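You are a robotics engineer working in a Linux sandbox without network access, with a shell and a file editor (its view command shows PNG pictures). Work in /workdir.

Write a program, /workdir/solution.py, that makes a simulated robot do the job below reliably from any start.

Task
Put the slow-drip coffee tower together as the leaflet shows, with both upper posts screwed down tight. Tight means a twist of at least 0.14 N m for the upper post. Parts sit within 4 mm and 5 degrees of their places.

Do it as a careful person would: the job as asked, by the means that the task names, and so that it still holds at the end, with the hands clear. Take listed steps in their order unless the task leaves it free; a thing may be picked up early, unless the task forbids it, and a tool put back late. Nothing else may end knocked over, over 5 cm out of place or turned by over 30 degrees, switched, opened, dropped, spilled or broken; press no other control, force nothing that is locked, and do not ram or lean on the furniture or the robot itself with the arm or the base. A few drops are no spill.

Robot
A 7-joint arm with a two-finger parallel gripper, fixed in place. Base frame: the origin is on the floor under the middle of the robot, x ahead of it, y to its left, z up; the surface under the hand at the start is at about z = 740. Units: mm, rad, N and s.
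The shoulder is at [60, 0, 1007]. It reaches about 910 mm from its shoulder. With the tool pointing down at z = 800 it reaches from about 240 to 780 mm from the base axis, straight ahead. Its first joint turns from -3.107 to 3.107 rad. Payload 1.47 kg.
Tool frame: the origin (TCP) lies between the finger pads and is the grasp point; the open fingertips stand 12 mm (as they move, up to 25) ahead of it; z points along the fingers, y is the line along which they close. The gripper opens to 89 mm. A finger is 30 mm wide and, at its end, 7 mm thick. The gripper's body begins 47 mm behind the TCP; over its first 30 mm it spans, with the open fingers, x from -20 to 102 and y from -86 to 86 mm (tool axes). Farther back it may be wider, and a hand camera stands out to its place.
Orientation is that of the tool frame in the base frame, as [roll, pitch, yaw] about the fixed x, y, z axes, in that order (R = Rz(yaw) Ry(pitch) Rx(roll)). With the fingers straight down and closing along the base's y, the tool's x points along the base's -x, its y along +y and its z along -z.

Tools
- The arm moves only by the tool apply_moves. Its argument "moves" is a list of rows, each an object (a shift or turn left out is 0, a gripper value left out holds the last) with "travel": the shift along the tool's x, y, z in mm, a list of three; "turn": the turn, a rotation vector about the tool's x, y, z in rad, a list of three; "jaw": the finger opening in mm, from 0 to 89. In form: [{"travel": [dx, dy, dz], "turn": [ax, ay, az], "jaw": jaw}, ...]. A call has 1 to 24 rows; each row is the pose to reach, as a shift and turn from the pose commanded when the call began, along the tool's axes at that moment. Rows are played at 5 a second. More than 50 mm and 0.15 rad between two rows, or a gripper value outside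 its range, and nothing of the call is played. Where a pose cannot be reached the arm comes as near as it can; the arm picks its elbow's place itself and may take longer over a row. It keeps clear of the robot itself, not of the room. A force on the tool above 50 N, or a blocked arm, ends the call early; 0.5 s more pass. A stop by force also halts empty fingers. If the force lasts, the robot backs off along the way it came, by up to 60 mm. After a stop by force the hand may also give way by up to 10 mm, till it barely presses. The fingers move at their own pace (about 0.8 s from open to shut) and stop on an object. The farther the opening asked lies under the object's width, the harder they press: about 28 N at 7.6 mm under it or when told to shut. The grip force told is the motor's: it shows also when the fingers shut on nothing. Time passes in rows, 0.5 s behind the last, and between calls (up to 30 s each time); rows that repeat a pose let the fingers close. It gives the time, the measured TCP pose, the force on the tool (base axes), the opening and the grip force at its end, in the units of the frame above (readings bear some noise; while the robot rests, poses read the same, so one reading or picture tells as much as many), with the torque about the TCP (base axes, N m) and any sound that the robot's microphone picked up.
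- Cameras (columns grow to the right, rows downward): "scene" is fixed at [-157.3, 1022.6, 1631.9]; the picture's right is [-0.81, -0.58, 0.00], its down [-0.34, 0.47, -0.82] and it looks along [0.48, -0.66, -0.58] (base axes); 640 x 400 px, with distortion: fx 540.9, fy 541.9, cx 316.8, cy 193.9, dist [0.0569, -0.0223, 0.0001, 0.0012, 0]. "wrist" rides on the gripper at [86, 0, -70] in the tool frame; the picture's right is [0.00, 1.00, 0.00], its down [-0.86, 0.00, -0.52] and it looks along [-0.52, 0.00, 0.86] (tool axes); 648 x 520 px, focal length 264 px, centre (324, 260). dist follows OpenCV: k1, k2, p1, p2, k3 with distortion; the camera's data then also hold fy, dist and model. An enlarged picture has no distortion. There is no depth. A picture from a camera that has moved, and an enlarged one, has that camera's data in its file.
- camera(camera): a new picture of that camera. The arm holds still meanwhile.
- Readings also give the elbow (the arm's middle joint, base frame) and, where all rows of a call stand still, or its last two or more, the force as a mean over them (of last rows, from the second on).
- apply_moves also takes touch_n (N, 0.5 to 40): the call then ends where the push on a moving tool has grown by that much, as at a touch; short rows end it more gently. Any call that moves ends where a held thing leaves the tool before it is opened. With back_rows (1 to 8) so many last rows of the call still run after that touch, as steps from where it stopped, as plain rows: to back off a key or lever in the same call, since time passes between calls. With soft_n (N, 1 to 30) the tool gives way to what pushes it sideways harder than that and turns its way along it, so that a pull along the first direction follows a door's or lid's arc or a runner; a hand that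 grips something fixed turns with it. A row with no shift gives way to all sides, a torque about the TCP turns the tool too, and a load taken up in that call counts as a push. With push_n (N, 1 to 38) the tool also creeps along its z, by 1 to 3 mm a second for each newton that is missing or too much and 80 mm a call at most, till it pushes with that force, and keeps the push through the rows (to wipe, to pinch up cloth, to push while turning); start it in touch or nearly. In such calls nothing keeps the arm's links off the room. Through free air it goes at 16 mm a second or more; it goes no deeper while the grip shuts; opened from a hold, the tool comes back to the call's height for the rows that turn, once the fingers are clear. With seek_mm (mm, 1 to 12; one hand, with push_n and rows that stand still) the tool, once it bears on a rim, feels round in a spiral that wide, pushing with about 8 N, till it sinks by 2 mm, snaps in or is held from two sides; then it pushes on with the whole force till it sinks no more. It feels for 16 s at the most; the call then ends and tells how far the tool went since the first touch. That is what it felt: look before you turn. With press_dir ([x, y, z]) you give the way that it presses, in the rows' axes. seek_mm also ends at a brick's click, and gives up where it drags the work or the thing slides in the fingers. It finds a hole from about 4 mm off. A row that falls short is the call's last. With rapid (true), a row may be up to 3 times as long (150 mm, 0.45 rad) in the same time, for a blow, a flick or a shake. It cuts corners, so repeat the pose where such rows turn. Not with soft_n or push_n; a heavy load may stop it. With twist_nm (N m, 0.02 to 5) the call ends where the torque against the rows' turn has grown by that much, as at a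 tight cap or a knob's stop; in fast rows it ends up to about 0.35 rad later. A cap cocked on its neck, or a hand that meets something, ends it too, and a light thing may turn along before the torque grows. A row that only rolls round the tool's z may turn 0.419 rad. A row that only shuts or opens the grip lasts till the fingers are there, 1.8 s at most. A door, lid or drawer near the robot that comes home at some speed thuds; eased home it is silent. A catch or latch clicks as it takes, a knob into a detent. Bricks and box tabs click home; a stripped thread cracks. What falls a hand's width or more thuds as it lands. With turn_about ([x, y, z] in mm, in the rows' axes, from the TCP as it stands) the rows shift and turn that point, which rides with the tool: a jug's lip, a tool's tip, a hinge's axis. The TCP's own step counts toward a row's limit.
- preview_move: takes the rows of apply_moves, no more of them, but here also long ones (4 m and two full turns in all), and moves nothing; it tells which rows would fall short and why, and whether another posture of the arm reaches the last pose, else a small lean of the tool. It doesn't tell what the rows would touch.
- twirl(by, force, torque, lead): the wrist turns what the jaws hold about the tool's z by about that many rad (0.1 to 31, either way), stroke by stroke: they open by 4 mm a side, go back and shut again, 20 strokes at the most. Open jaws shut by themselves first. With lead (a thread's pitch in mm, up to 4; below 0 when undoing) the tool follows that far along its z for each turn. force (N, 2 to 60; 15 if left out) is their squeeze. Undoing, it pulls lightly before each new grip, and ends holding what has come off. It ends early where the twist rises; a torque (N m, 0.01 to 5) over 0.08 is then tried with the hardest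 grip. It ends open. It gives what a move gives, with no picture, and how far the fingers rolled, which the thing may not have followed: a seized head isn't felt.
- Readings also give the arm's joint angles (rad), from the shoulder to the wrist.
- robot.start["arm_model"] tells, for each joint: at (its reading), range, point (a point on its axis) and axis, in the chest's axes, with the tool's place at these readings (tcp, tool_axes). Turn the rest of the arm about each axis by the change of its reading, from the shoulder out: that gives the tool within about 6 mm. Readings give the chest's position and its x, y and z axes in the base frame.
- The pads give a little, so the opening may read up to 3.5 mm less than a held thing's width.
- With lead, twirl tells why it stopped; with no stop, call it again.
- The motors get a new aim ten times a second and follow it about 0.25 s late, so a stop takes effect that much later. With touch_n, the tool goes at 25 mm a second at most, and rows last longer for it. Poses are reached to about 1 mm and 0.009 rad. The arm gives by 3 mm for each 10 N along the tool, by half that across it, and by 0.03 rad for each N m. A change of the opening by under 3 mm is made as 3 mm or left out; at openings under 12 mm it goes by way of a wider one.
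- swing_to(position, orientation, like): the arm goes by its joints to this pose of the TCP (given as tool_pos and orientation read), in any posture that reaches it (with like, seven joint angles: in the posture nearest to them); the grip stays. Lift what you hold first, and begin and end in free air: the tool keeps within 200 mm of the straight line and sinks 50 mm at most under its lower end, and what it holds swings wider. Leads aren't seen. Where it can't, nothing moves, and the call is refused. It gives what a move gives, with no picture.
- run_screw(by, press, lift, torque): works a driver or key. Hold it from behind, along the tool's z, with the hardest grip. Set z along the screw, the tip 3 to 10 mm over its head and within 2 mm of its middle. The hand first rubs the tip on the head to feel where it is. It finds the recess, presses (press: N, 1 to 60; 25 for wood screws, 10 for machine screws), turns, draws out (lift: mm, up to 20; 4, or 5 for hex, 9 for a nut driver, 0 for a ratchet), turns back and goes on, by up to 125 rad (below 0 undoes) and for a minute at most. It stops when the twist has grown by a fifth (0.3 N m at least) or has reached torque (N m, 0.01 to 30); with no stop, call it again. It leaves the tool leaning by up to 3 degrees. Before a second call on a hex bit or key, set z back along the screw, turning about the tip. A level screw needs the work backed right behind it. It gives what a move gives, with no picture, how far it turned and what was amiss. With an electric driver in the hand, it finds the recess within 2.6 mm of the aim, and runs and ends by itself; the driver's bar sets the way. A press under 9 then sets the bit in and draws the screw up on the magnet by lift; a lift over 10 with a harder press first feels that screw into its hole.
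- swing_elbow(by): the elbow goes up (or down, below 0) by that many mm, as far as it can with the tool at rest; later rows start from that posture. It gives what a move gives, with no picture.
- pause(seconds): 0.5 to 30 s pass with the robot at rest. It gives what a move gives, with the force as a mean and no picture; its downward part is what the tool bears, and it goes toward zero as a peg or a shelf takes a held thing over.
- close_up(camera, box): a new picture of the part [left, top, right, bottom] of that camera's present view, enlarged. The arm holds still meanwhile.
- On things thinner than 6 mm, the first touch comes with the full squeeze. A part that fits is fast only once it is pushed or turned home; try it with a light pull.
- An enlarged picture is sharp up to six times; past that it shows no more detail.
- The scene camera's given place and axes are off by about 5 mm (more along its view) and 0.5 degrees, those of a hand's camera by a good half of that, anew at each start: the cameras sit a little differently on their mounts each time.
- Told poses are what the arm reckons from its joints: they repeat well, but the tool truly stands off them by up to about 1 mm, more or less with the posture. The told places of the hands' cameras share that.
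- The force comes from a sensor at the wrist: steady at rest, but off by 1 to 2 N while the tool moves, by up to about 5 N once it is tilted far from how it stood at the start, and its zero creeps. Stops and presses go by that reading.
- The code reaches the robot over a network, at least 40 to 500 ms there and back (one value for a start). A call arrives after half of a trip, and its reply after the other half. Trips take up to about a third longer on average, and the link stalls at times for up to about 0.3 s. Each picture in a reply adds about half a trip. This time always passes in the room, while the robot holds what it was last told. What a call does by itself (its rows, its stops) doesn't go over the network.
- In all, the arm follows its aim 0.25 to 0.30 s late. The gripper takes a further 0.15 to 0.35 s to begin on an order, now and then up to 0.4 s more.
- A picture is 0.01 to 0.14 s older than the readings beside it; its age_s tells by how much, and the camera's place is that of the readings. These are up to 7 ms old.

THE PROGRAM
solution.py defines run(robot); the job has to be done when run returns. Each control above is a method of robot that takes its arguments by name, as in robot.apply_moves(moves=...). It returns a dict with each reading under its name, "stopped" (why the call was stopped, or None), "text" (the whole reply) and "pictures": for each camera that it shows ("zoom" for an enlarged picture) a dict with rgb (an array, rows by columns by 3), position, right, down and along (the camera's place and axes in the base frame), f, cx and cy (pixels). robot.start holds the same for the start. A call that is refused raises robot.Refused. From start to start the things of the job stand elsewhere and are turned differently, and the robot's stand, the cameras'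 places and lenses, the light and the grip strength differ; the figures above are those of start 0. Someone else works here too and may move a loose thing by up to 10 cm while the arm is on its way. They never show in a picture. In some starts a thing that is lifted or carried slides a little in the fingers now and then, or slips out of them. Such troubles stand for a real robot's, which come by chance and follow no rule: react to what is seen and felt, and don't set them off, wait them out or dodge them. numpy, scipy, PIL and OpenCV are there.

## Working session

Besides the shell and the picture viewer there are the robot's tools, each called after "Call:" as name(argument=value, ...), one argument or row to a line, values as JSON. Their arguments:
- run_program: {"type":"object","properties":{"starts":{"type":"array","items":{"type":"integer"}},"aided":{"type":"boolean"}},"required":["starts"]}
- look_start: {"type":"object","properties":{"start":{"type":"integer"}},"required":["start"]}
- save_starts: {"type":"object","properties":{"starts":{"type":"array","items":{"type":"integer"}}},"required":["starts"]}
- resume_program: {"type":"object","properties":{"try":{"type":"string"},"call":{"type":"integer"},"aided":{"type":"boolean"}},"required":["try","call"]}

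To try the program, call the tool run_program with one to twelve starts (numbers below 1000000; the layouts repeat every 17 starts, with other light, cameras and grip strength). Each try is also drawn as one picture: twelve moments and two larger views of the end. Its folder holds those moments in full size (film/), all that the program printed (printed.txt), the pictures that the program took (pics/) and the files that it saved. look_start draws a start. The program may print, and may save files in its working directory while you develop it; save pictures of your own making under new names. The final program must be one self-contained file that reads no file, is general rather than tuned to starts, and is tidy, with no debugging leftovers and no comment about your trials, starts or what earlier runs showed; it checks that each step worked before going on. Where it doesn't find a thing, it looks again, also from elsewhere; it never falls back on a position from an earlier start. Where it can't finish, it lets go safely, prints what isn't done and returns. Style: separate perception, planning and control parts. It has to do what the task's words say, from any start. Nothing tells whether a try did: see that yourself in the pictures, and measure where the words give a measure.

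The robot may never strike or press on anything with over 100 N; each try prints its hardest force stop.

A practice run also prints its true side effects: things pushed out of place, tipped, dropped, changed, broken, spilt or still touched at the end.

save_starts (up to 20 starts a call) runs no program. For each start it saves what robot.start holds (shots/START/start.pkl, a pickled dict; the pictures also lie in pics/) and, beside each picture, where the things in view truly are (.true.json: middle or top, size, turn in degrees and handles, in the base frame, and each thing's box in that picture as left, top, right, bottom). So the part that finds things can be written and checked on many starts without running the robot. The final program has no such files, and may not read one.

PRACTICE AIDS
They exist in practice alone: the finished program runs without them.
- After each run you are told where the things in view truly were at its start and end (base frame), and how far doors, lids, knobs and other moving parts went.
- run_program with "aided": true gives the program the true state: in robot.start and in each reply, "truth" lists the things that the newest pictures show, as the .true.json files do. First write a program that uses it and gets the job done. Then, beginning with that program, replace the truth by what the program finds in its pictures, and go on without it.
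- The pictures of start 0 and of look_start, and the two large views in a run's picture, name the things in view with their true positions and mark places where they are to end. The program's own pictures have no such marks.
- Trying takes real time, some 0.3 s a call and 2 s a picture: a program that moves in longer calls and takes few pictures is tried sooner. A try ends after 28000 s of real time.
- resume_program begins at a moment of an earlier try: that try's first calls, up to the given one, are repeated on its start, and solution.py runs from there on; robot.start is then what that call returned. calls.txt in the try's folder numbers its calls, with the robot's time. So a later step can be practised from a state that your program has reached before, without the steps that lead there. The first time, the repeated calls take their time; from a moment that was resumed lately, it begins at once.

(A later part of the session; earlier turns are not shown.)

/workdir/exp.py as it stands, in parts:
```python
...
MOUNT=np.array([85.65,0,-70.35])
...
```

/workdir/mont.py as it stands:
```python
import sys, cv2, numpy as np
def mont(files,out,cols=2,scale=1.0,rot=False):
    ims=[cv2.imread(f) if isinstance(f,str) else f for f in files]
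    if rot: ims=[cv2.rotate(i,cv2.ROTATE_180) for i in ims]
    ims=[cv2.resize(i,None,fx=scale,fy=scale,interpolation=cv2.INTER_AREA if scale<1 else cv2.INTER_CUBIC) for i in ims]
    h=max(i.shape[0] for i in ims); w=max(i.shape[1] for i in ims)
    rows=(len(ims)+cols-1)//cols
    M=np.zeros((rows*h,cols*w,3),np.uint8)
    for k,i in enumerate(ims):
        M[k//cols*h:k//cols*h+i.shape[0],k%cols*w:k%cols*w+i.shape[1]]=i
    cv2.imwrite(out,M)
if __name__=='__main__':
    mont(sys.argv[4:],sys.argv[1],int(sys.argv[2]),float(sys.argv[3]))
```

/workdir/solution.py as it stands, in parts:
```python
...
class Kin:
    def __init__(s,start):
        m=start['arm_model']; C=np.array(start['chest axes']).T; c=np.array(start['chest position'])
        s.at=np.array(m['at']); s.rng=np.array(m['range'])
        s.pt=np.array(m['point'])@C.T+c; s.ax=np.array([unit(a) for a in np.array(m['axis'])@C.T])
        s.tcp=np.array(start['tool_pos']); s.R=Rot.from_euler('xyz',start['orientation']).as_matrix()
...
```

View /workdir/tmp/L.png

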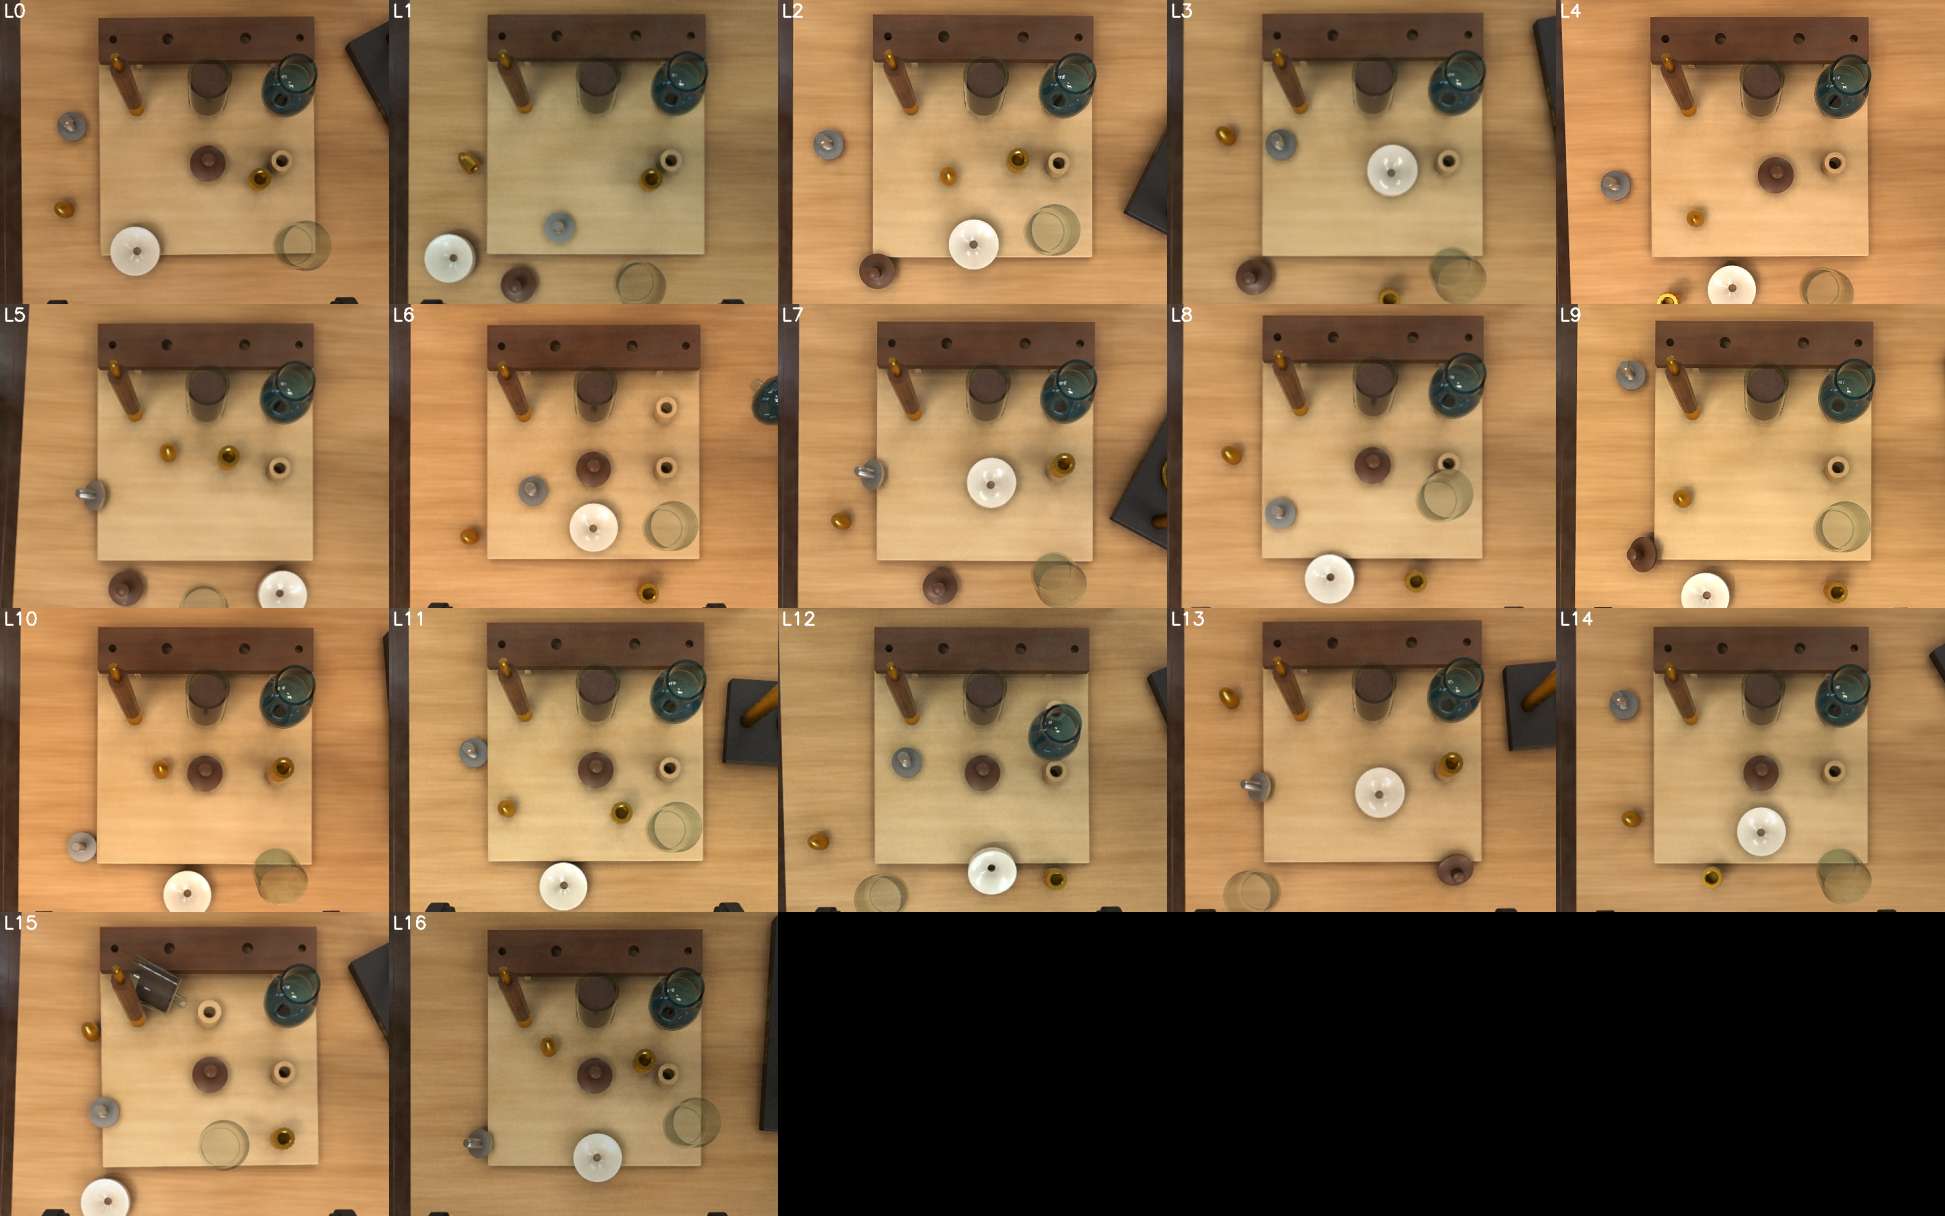

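View /workdir/tmp/R.png

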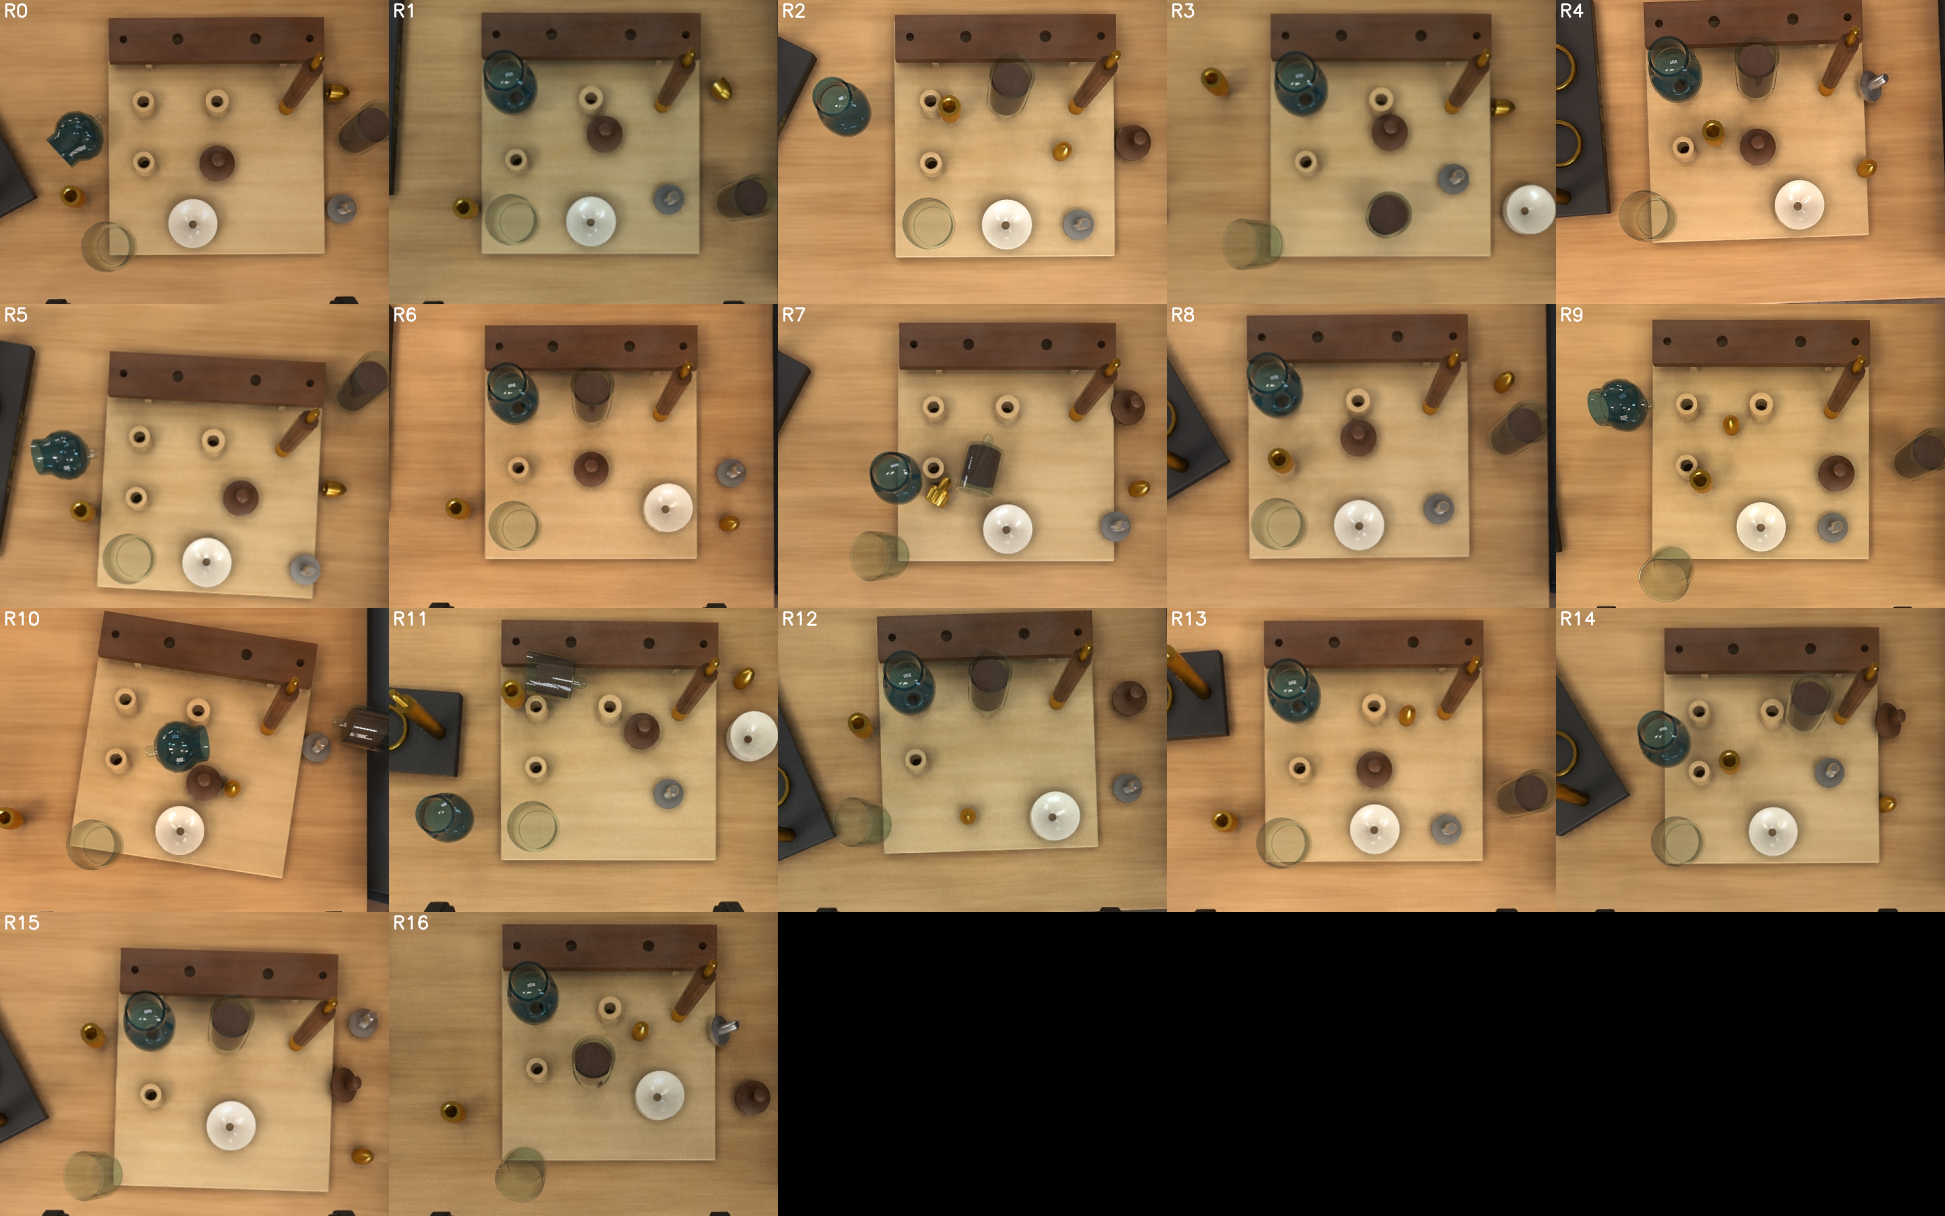

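```bash
cd /workdir
mkdir -p src && cat > src/1_geometry.py <<'EOF'
"""Assembles the slow-drip coffee tower.

Sections: geometry, the kit, perception, planning, control, the job.
Units are mm, rad and N. A pose is a 4 x 4 matrix, in the base frame unless said otherwise.
"""
from dataclasses import dataclass, field
from itertools import product

import cv2
import numpy as np
from scipy import ndimage
from scipy.spatial.transform import Rotation

# ======================================================================================
# Geometry
# ======================================================================================

X, Y, UP = np.eye(3)


def unit(v):
    return v / (np.linalg.norm(v, axis=-1, keepdims=True) + 1e-12)


def rotation(vector):
    return cv2.Rodrigues(np.asarray(vector, float))[0]


def turn_of(matrix):
    return Rotation.from_matrix(matrix[:3, :3]).as_rotvec()


def pose(position=(0, 0, 0), axes=np.eye(3)):
    result = np.eye(4)
    result[:3, :3], result[:3, 3] = axes, position
    return result


def inverse(frame):
    return pose(-frame[:3, 3] @ frame[:3, :3], frame[:3, :3].T)


def turned(vector):
    return pose(axes=rotation(vector))


def shifted(frame, by):
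    return pose(frame[:3, 3] + by, frame[:3, :3])


def apply(frame, points):
    return points @ frame[:3, :3].T + frame[:3, 3]


def angle_between(a, b):
    return float(np.arccos(np.clip(unit(a) @ unit(b), -1, 1)))


def axes_along(axis):
    """The smallest rotation that takes z to the given axis."""
    hinge = np.cross(UP, axis)
    return rotation((unit(hinge) if hinge.any() else X) * angle_between(UP, axis))


def level(angle):
    return np.array([np.cos(angle), np.sin(angle), 0.0])


def heading(vector):
    return float(np.arctan2(vector[1], vector[0]))


def spread(low, high, step):
    """Evenly spaced values from low to high, both included, at most a step apart."""
    return np.linspace(low, high, int(np.ceil((high - low) / step)) + 1)


def lattice(*values):
    return np.stack(np.meshgrid(*values, indexing="ij"), -1).reshape(-1, len(values))


def circle(radius, z, step):
    """Points on a circle round the z axis, with the direction outward and the tangent at each."""
    angles = np.linspace(0, 2 * np.pi, max(10, int(2 * np.pi * radius / step)), endpoint=False)
    outward = np.c_[np.cos(angles), np.sin(angles), 0 * angles]
    return radius * outward + z * UP, outward, np.cross(UP, outward)


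class Lathe:
    """A turned solid, given by its (radius, height) profile, which runs anticlockwise."""

    CELL, MARGIN, CREASE = 0.25, 12.0, np.radians(35)

    def __init__(self, profile, at=(0, 0, 0), clear=False):
        self.profile, self.at, self.clear = np.array(profile, float), np.array(at, float), clear
        self.ahead = np.roll(self.profile, -1, 0)
        self.normals = unit(self.ahead - self.profile)[:, ::-1] * [1, -1]
        self.low = np.array([0, self.profile[:, 1].min() - self.MARGIN])
        self.high = self.profile.max(0) + self.MARGIN
        cells = lattice(*(np.arange(a, b + self.CELL, self.CELL) for a, b in zip(self.low, self.high)))
        distance, inside = np.full(len(cells), np.inf), np.zeros(len(cells), bool)
        for a, b in zip(self.profile, self.ahead):
            if a[0] or b[0]:
                t = np.clip((cells - a) @ (b - a) / ((b - a) @ (b - a)), 0, 1)
                distance = np.minimum(distance, np.linalg.norm(cells - a - t[:, None] * (b - a), axis=1))
                if a[1] != b[1]:
                    t = (cells[:, 1] + 1e-6 - a[1]) / (b[1] - a[1])
                    inside ^= (t >= 0) & (t < 1) & (cells[:, 0] < a[0] + t * (b[0] - a[0]))
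        self.table = np.where(inside, -distance, distance).reshape(len(np.unique(cells[:, 0])), -1)

    def distance(self, points):
        """Signed distance from the surface."""
        local = points - self.at
        radius, z = np.hypot(local[..., 0], local[..., 1]), local[..., 2]
        near_radius, near_z = np.minimum(radius, self.high[0]), np.clip(z, self.low[1], self.high[1])
        cell = (near_radius / self.CELL + 0.5).astype(int), ((near_z - self.low[1]) / self.CELL + 0.5).astype(int)
        return self.table[cell] + 0.8 * np.hypot(radius - near_radius, z - near_z)

    def surface(self, step):
        rings = [a + t * (b - a) for a, b in zip(self.profile, self.ahead) if a[0] or b[0]
                 for t in spread(0, 1, step / np.linalg.norm(b - a))[:-1]]
        return np.vstack([circle(radius, z, step)[0] for radius, z in rings]) + self.at

    def edges(self, eye, step):
        """Contours and creases as seen from the eye: points, tangents, and whether each is a contour."""
        eye = eye - self.at
        found = []
        for (radius, z), (next_radius, next_z), before, after in zip(
                self.profile, self.ahead, np.roll(self.normals, 1, 0), self.normals):
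            if radius == 0:
                continue
            points, outward, tangents = circle(radius, z, step)
            sight = np.c_[outward @ eye - radius, np.full(len(points), eye[2] - z)]
            contour = (sight @ before) * (sight @ after) < 0
            keep = contour | (before @ after < np.cos(self.CREASE))
            found.append((points[keep], tangents[keep], contour[keep]))
            if abs(after[0]) < 1e-6:
                continue
            cosine = (radius - after[1] * (eye[2] - z) / after[0]) / (np.hypot(*eye[:2]) + 1e-9)
            for side in (-1, 1) if abs(cosine) < 1 else ():
                out = level(heading(eye) + side * np.arccos(cosine))
                start, run = radius * out + z * UP, (next_radius - radius) * out + (next_z - z) * UP
                count = int(np.ceil(np.linalg.norm(np.cross(run, unit(eye - start))) / step))
                t = (np.arange(count)[:, None] + 0.5) / max(count, 1)
                found.append((start + t * run, np.tile(unit(run), (count, 1)), np.ones(count, bool)))
        points, tangents, contour = map(np.concatenate, zip(*found))
        return points + self.at, tangents, contour


class Block:
    """A box between two corners; its top face may show round holes, given as (x, y, radius)."""

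    clear = False

    def __init__(self, low, high, holes=()):
        self.low, self.high, self.holes = np.array(low, float), np.array(high, float), holes

    def distance(self, points):
        beyond = np.maximum(self.low - points, points - self.high)
        return np.linalg.norm(np.maximum(beyond, 0), axis=-1) + np.minimum(beyond.max(-1), 0)

    def surface(self, step):
        points = lattice(*(spread(a, b, step) for a, b in zip(self.low, self.high)))
        return points[((points == self.low) | (points == self.high)).any(1)]

    def edges(self, eye, step):
        found = []
        facing = eye < self.low, eye > self.high
        for along, first, second in product(range(3), range(2), range(2)):
            i, j = (along + 1) % 3, (along + 2) % 3
            if facing[first][i] or facing[second][j]:
                values = spread(self.low[along], self.high[along], 2 * step)[1:-1]
                points = np.zeros((len(values), 3))
                points[:, along] = values
                points[:, i], points[:, j] = (self.low, self.high)[first][i], (self.low, self.high)[second][j]
                contour = np.full(len(values), facing[first][i] != facing[second][j])
                found.append((points, np.tile(np.eye(3)[along], (len(values), 1)), contour))
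        for x, y, radius in self.holes:
            points, _, tangents = circle(radius, self.high[2], step / 2)
            found.append((points + [x, y, 0], tangents, np.ones(len(points), bool)))
        return tuple(map(np.concatenate, zip(*found)))


class Shape:
    """A rigid union of solids."""

    def __init__(self, *solids, step=3.0):
        self.solids = solids
        self.points = np.vstack([solid.surface(step) for solid in solids])
        self.middle = (self.points.min(0) + self.points.max(0)) / 2
        self.radius = np.linalg.norm(self.points - self.middle, axis=1).max()

    def distance(self, points):
        return np.min([solid.distance(points) for solid in self.solids], 0)

    def hides(self, points, eye, glass_too=False):
        """Which points have one of the solids between them and the eye."""
        rays = unit(eye - points)
        nearest = np.maximum(((self.middle - points) * rays).sum(1) - self.radius, 0)
        steps = np.r_[0.8, 1.6, np.arange(2.8, min(2 * self.radius, 130), 2.5)]
        samples = points[:, None] + (nearest[:, None] + steps)[..., None] * rays[:, None]
        hidden = np.zeros(len(points), bool)
        for solid in self.solids:
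            if glass_too or not solid.clear:
                hidden |= solid.distance(samples).min(1) < -0.25
        return hidden

    def edges(self, eye, step):
        """The edges that show from the eye: points, tangents, and how plainly each should show."""
        points, tangents, contour = map(np.concatenate, zip(*(s.edges(eye, step) for s in self.solids)))
        weights = np.where(contour, 1.0, 0.5) * ~self.hides(points, eye)
        if any(solid.clear for solid in self.solids):
            weights *= np.where(self.hides(points, eye, glass_too=True), 0.4, 1.0)
        keep = weights > 0
        return points[keep], tangents[keep], weights[keep]
EOF
cat > fitdev.py <<'EOF'
exec(open('/workdir/src/1_geometry.py').read())
import pickle, json
np.set_printoptions(precision=2,suppress=True,linewidth=170)
class View:
    def __init__(s,pic,mount=np.eye(4)):
        s.rgb=pic['rgb']; s.f=pic['f']; s.c=np.array([pic['cx'],pic['cy']])
        u,_,vt=np.linalg.svd(np.c_[pic['right'],pic['down'],pic['along']])
        s.told=pose(pic['position'],u@vt); s.set(mount)
        l=np.log(cv2.GaussianBlur(s.rgb.astype(np.float32),(0,0),0.9)+20)
        s.tones=np.dstack([l[...,1],1.5*(l[...,0]-l[...,1]),l[...,2]-l[...,1]])
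    def set(s,mount): s.pose=s.told@mount; s.eye=s.pose[:3,3]
    def project(s,P):
        l=(P-s.eye)@s.pose[:3,:3]; return s.c-0.5+s.f*l[...,:2]/l[...,2:], l[...,2]
def sample(img,uv):
    return cv2.remap(img,uv[...,0].astype(np.float32),uv[...,1].astype(np.float32),cv2.INTER_LINEAR,borderMode=cv2.BORDER_REPLICATE)
def measure(view,shape,T,reach,step):
    P,t,w=shape.edges(apply(inverse(T),view.eye),step)
    P=apply(T,P); t=t@T[:3,:3].T
    uv,z=view.project(P); g=unit(np.cross(t,P-view.eye))
    tan=unit(view.project(P+0.1*t)[0]-uv); n=tan[:,::-1]*[1,-1]
    k=((view.project(P+0.1*g)[0]-uv)*n).sum(1)/0.1; n=n*np.sign(k)[:,None]; k=np.abs(k)
    H,W=view.rgb.shape[:2]; ok=(uv>4).all(1)&(uv<[W-5,H-5]).all(1)
    P,g,uv,n,tan,k,w=[a[ok] for a in (P,g,uv,n,tan,k,w)]
    sc=np.median(k); R=max(reach*sc,2.0); s=np.arange(-np.ceil(R)-2,np.ceil(R)+2.01,0.5)
    pts=uv[:,None]+s[None,:,None]*n[:,None]
    prof=sum(sample(view.tones,pts+a*tan[:,None]) for a in (-2,0,2))/3
    m=np.linalg.norm(prof[:,4:]-prof[:,:-4],axis=2); s=s[2:-2]
    peak=(m[:,1:-1]>=m[:,2:])&(m[:,1:-1]>m[:,:-2]); q=m[:,1:-1]**2/(m[:,1:-1]**2+0.05**2)
    val=peak*q*m[:,1:-1]**0.25*np.exp(-2*(s[1:-1]/R)**2); i=val.argmax(1); r=np.arange(len(i))
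    a,b,c=m[r,i],m[r,i+1],m[r,i+2]; d=s[i+1]+0.25*np.clip((a-c)/np.minimum(a-2*b+c,-1e-9),-1,1)
    return P,g,d/k,w*q[r,i]*(val[r,i]>0),w,k
def overlay(view,items,scale=1):
    im=cv2.resize(view.rgb[...,::-1],None,fx=scale,fy=scale,interpolation=cv2.INTER_CUBIC)
    for shape,T in items:
        P,t,w=shape.edges(apply(inverse(T),view.eye),max(0.5,4/scale*np.linalg.norm(T[:3,3]-view.eye)/view.f)); uv,_=view.project(apply(T,P))
        for (u,v),ww in zip((uv+0.5)*scale-0.5,w): cv2.circle(im,(int(u*16),int(v*16)),12,(0,255,0) if ww>.9 else (255,0,255),-1,cv2.LINE_AA,4)
    return im
EOF
cat > t_cal.py <<'EOF'
from fitdev import *
from mont import mont
def base_shape(h=14,px=108,ph=88,pr=10,rx=45,rr=25,rt=2.5,rz=0,lx=130,ly=50):
    post=[(0,h),(pr,h),(pr,ph),(4,ph),(4,103.5),(2.7,106),(0,106)]
    a=np.radians(np.arange(0,360,30)); ring=np.c_[rr+rt*np.cos(a),h+rz+rt*np.sin(a)]
    return Shape(Block((-lx,-ly,0),(lx,ly,h)),*[Lathe(post,(s*px,0,0)) for s in (-1,1)],*[Lathe(ring,(s*rx,0,0)) for s in (-1,1)])
def calibrate(views,shape,T,M=np.eye(4),reaches=(8,5,3,2,1.5,1,1)):
    x=np.zeros(6)
    for reach in reaches:
        Js=[];ds=[];ws=[]
        for v in views:
            v.set(M); P,g,d,w,_,k=measure(v,shape,T,reach,3); A=v.pose[:3,:3]
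            Js.append(np.c_[g,np.cross(P-T[:3,3],g)[:,2],-g@A,-np.cross(P-v.eye,g)@A]); ds.append(d); ws.append(w)
        J,d,w=map(np.concatenate,(Js,ds,ws)); e=np.zeros(10)
        for it in range(4):
            ww=w/(1+((d-J@e)/(reach/3))**2)
            e=np.linalg.solve((J.T*ww)@J+1e-3*np.eye(10),(J.T*ww)@d)
        T=pose(T[:3,3]+e[:3],rotation(e[3]*UP)@T[:3,:3]); M=M@pose(e[4:7],rotation(e[7:]))
    for v in views: v.set(M)
    r=d-J@e
    return T,M,np.sqrt((ww*r**2).sum()/ww.sum()),(w*np.exp(-(r/.4)**2)).mean()
if __name__=='__main__':
    V,Tr,S=pickle.load(open('data/v7.pkl','rb')); d=dict(V); b=Tr[0]
    T=pose(b['centre'][:2]+[740],rotation(np.radians(b['yaw'])*UP))
    views=[View(d[f'cal{k}']) for k in range(7)]; sh=base_shape()
    T,M,rms,sc=calibrate(views,sh,T); print(T[:3,3],b['centre'],M[:3,3],np.degrees(turn_of(M)),rms,sc)
    mont([overlay(views[k],[(sh,T)],1.5) for k in (0,4)],'tmp/a.png',2)
EOF
time python3 t_cal.py
```

```text
[452.46 143.04 737.61] [452.0, 143.0, 793.0] [-3.97 -3.27 -2.54] [-0.16  0.53 -0.38] 0.40962767399627614 0.2761504462064162
real	0m1.017s
user	0m1.071s
sys	0m0.080s
```

View /workdir/tmp/a.png

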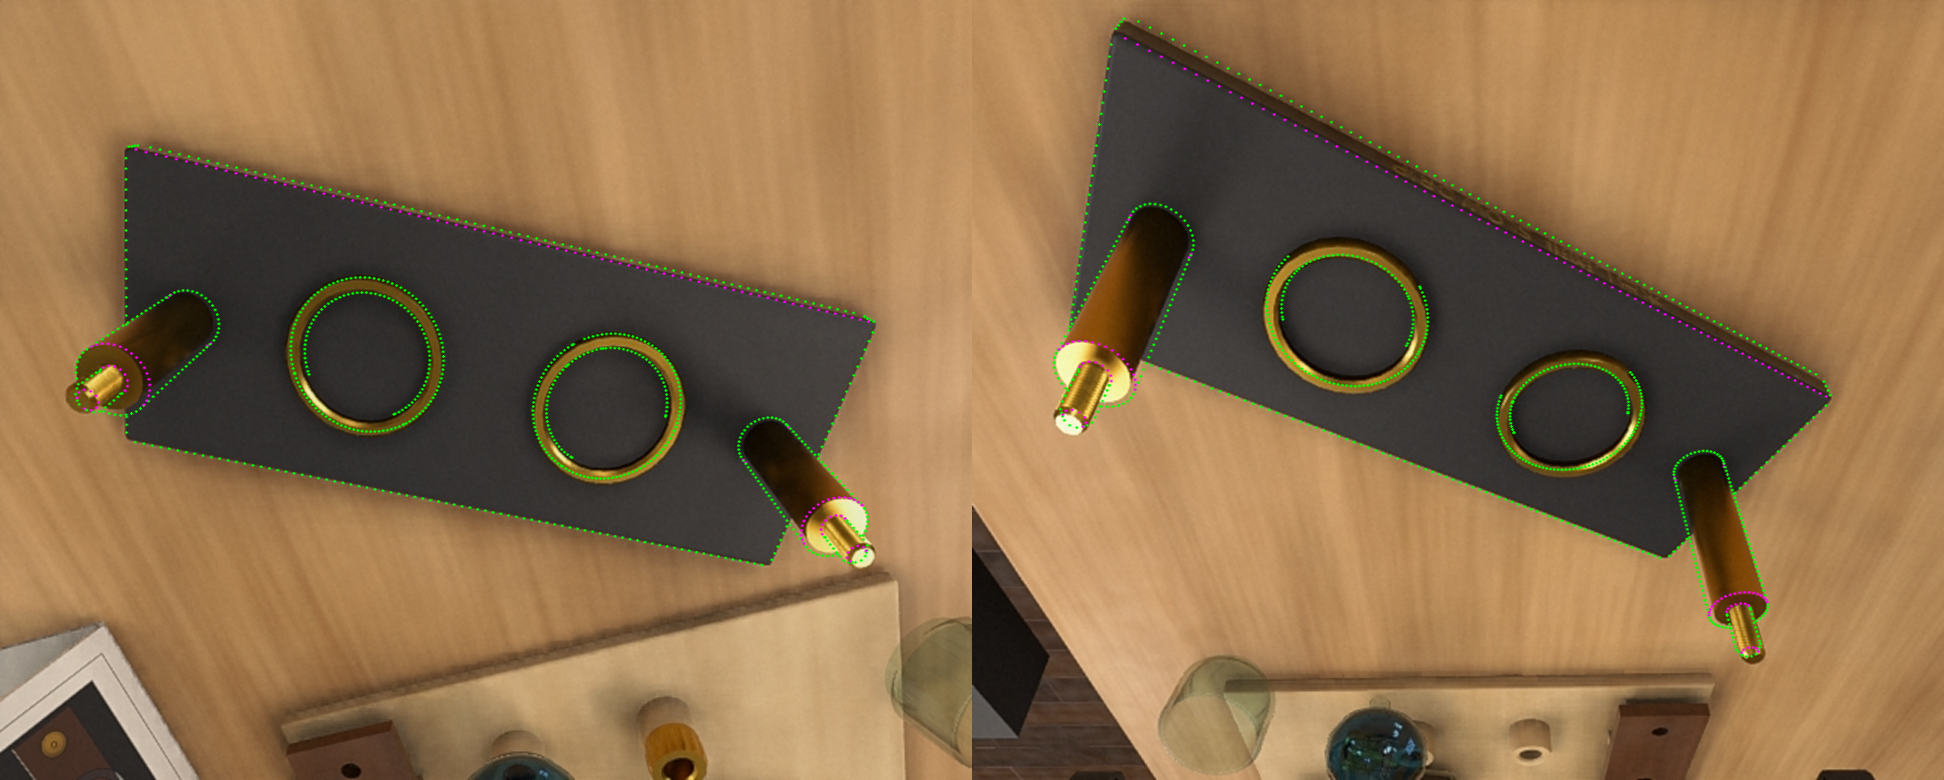

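```bash
cd /workdir && cat > t_geo.py <<'EOF'
from t_cal import *
G=dict(h=12,px=108,ph=86,pr=9,rx=45,rr=25.5,rt=2.5,rz=2.5,lx=130,ly=50)
data=[]
for s in (7,2,9):
    V,Tr,S=pickle.load(open(f'data/v{s}.pkl','rb')); d=dict(V); b=Tr[0]
    T=pose(b['centre'][:2]+[740],rotation(np.radians(b['yaw'])*UP))
    views=[View(d[f'cal{k}']) for k in range(7)]
    T,M,rms,sc=calibrate(views,base_shape(**G),T); data.append([views,T,M]); print(T[:3,3],M[:3,3],rms,sc)
def score(G,keep=False):
    sh=base_shape(**G); t=0
    for D in data:
        T,M,rms,sc=calibrate(D[0],sh,D[1],D[2],(1.5,1)); t+=sc
        if keep: D[1:]=T,M
    return t/3
best=score(G)
for st in (1,0.5,0.25):
    for k in G:
        for sg in (1,-1):
            while True:
                H=dict(G); H[k]+=sg*st; s=score(H)
                if s>best+1e-3: best,G=s,H; score(G,True)
                else: break
    print(st,best,G,flush=True)
for D in data: print(D[1][:3,3],D[2][:3,3])
mont([overlay(data[0][0][k],[(base_shape(**G),data[0][1])],1.5) for k in (0,4)],'tmp/a.png',2)
EOF
time python3 t_geo.py
```

```text
[452.49 142.98 740.75] [-3.61 -0.06 -1.36] 0.31730626573205273 0.4488997480366586
[607.61 176.85 740.61] [-0.9  -1.91  4.07] 0.31280000657120866 0.45949420368152777
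[304.87 388.54 739.56] [-0.27  0.4   0.55] 0.2989109426417319 0.4759041820989134
1 0.5297690929295163 {'h': 12, 'px': 109, 'ph': 85, 'pr': 9, 'rx': 45, 'rr': 25.5, 'rt': 2.5, 'rz': 4.5, 'lx': 130, 'ly': 50}
0.5 0.5669530032907285 {'h': 11.0, 'px': 108.5, 'ph': 85, 'pr': 8.5, 'rx': 45, 'rr': 25.5, 'rt': 2.5, 'rz': 4.5, 'lx': 130, 'ly': 49.5}
0.25 0.6212711127845804 {'h': 10.75, 'px': 108.25, 'ph': 85.25, 'pr': 8.75, 'rx': 45, 'rr': 25.5, 'rt': 2.25, 'rz': 4.5, 'lx': 129.75, 'ly': 49.75}
[452.48 143.02 740.73] [-3.61 -1.95 -1.22]
[607.64 176.86 740.68] [-0.85 -3.39  4.06]
[304.85 388.51 739.75] [-0.44 -0.77  0.5 ]
real	0m44.071s
user	0m44.100s
sys	0m0.156s
```

```bash
cd /workdir && cat > t_fing.py <<'EOF'
from t_cal import *
G=dict(h=11,px=108,ph=86,pr=9,rx=45,rr=25.5,rt=2.5,rz=4,lx=129.8,ly=49.8)
a=np.arcsin(0.5172); MOUNT=pose([85.65,0,-70.35],np.c_[[0,1,0],[-np.cos(a),0,-np.sin(a)],[-np.sin(a),0,np.cos(a)]])
def finger_shape(w=88.7,tip=12,hx=15,t0=0,t1=7,pad=1.2,bx=8,bt=8.3):
    B=[]
    for s in (-1,1):
        for (x,y0,y1,z0,z1) in ((hx-1,t0,2,-38,-pad),(hx,2,t1,-40,0),(bx,t1,14,-42,-bt)):
            ys=sorted((s*(w/2+y0),s*(w/2+y1))); B.append(Block((-x,ys[0],tip+z0),(x,ys[1],tip+z1)))
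    return Shape(*B)
if __name__=='__main__':
    ims=[]
    for s in (7,2):
        V,Tr,S=pickle.load(open(f'data/v{s}.pkl','rb')); d=dict(V); b=Tr[0]
        T=pose(b['centre'][:2]+[740],rotation(np.radians(b['yaw'])*UP))
        views=[View(d[f'cal{k}']) for k in range(7)]+[View(d['wide1_full'])]
        T,M,rms,sc=calibrate(views,base_shape(**G),T); print(T[:3,3],M[:3,3],np.degrees(turn_of(M)),rms,sc)
        v=View(d['cal0_full'],M); tool=v.told@inverse(MOUNT); print(tool[:3,3]-d['cal0_full']['p'])
        ims.append(overlay(v,[(finger_shape(),tool)],4)[280*4:480*4,90*4:560*4])
    mont(ims,'tmp/a.png',1)
EOF
python3 t_fing.py
```

```text
[452.49 143.01 740.46] [-3.14 -1.77 -1.06] [ 0.14  0.33 -0.18] 0.2934246061787441 0.49085607713804835
[-0.38 -0.39 -0.07]
[607.67 176.86 740.37] [-0.37 -3.36  4.3 ] [0.03 0.28 0.18] 0.26371701738943276 0.5487432641843576
[-0.05 -0.    0.11]
```

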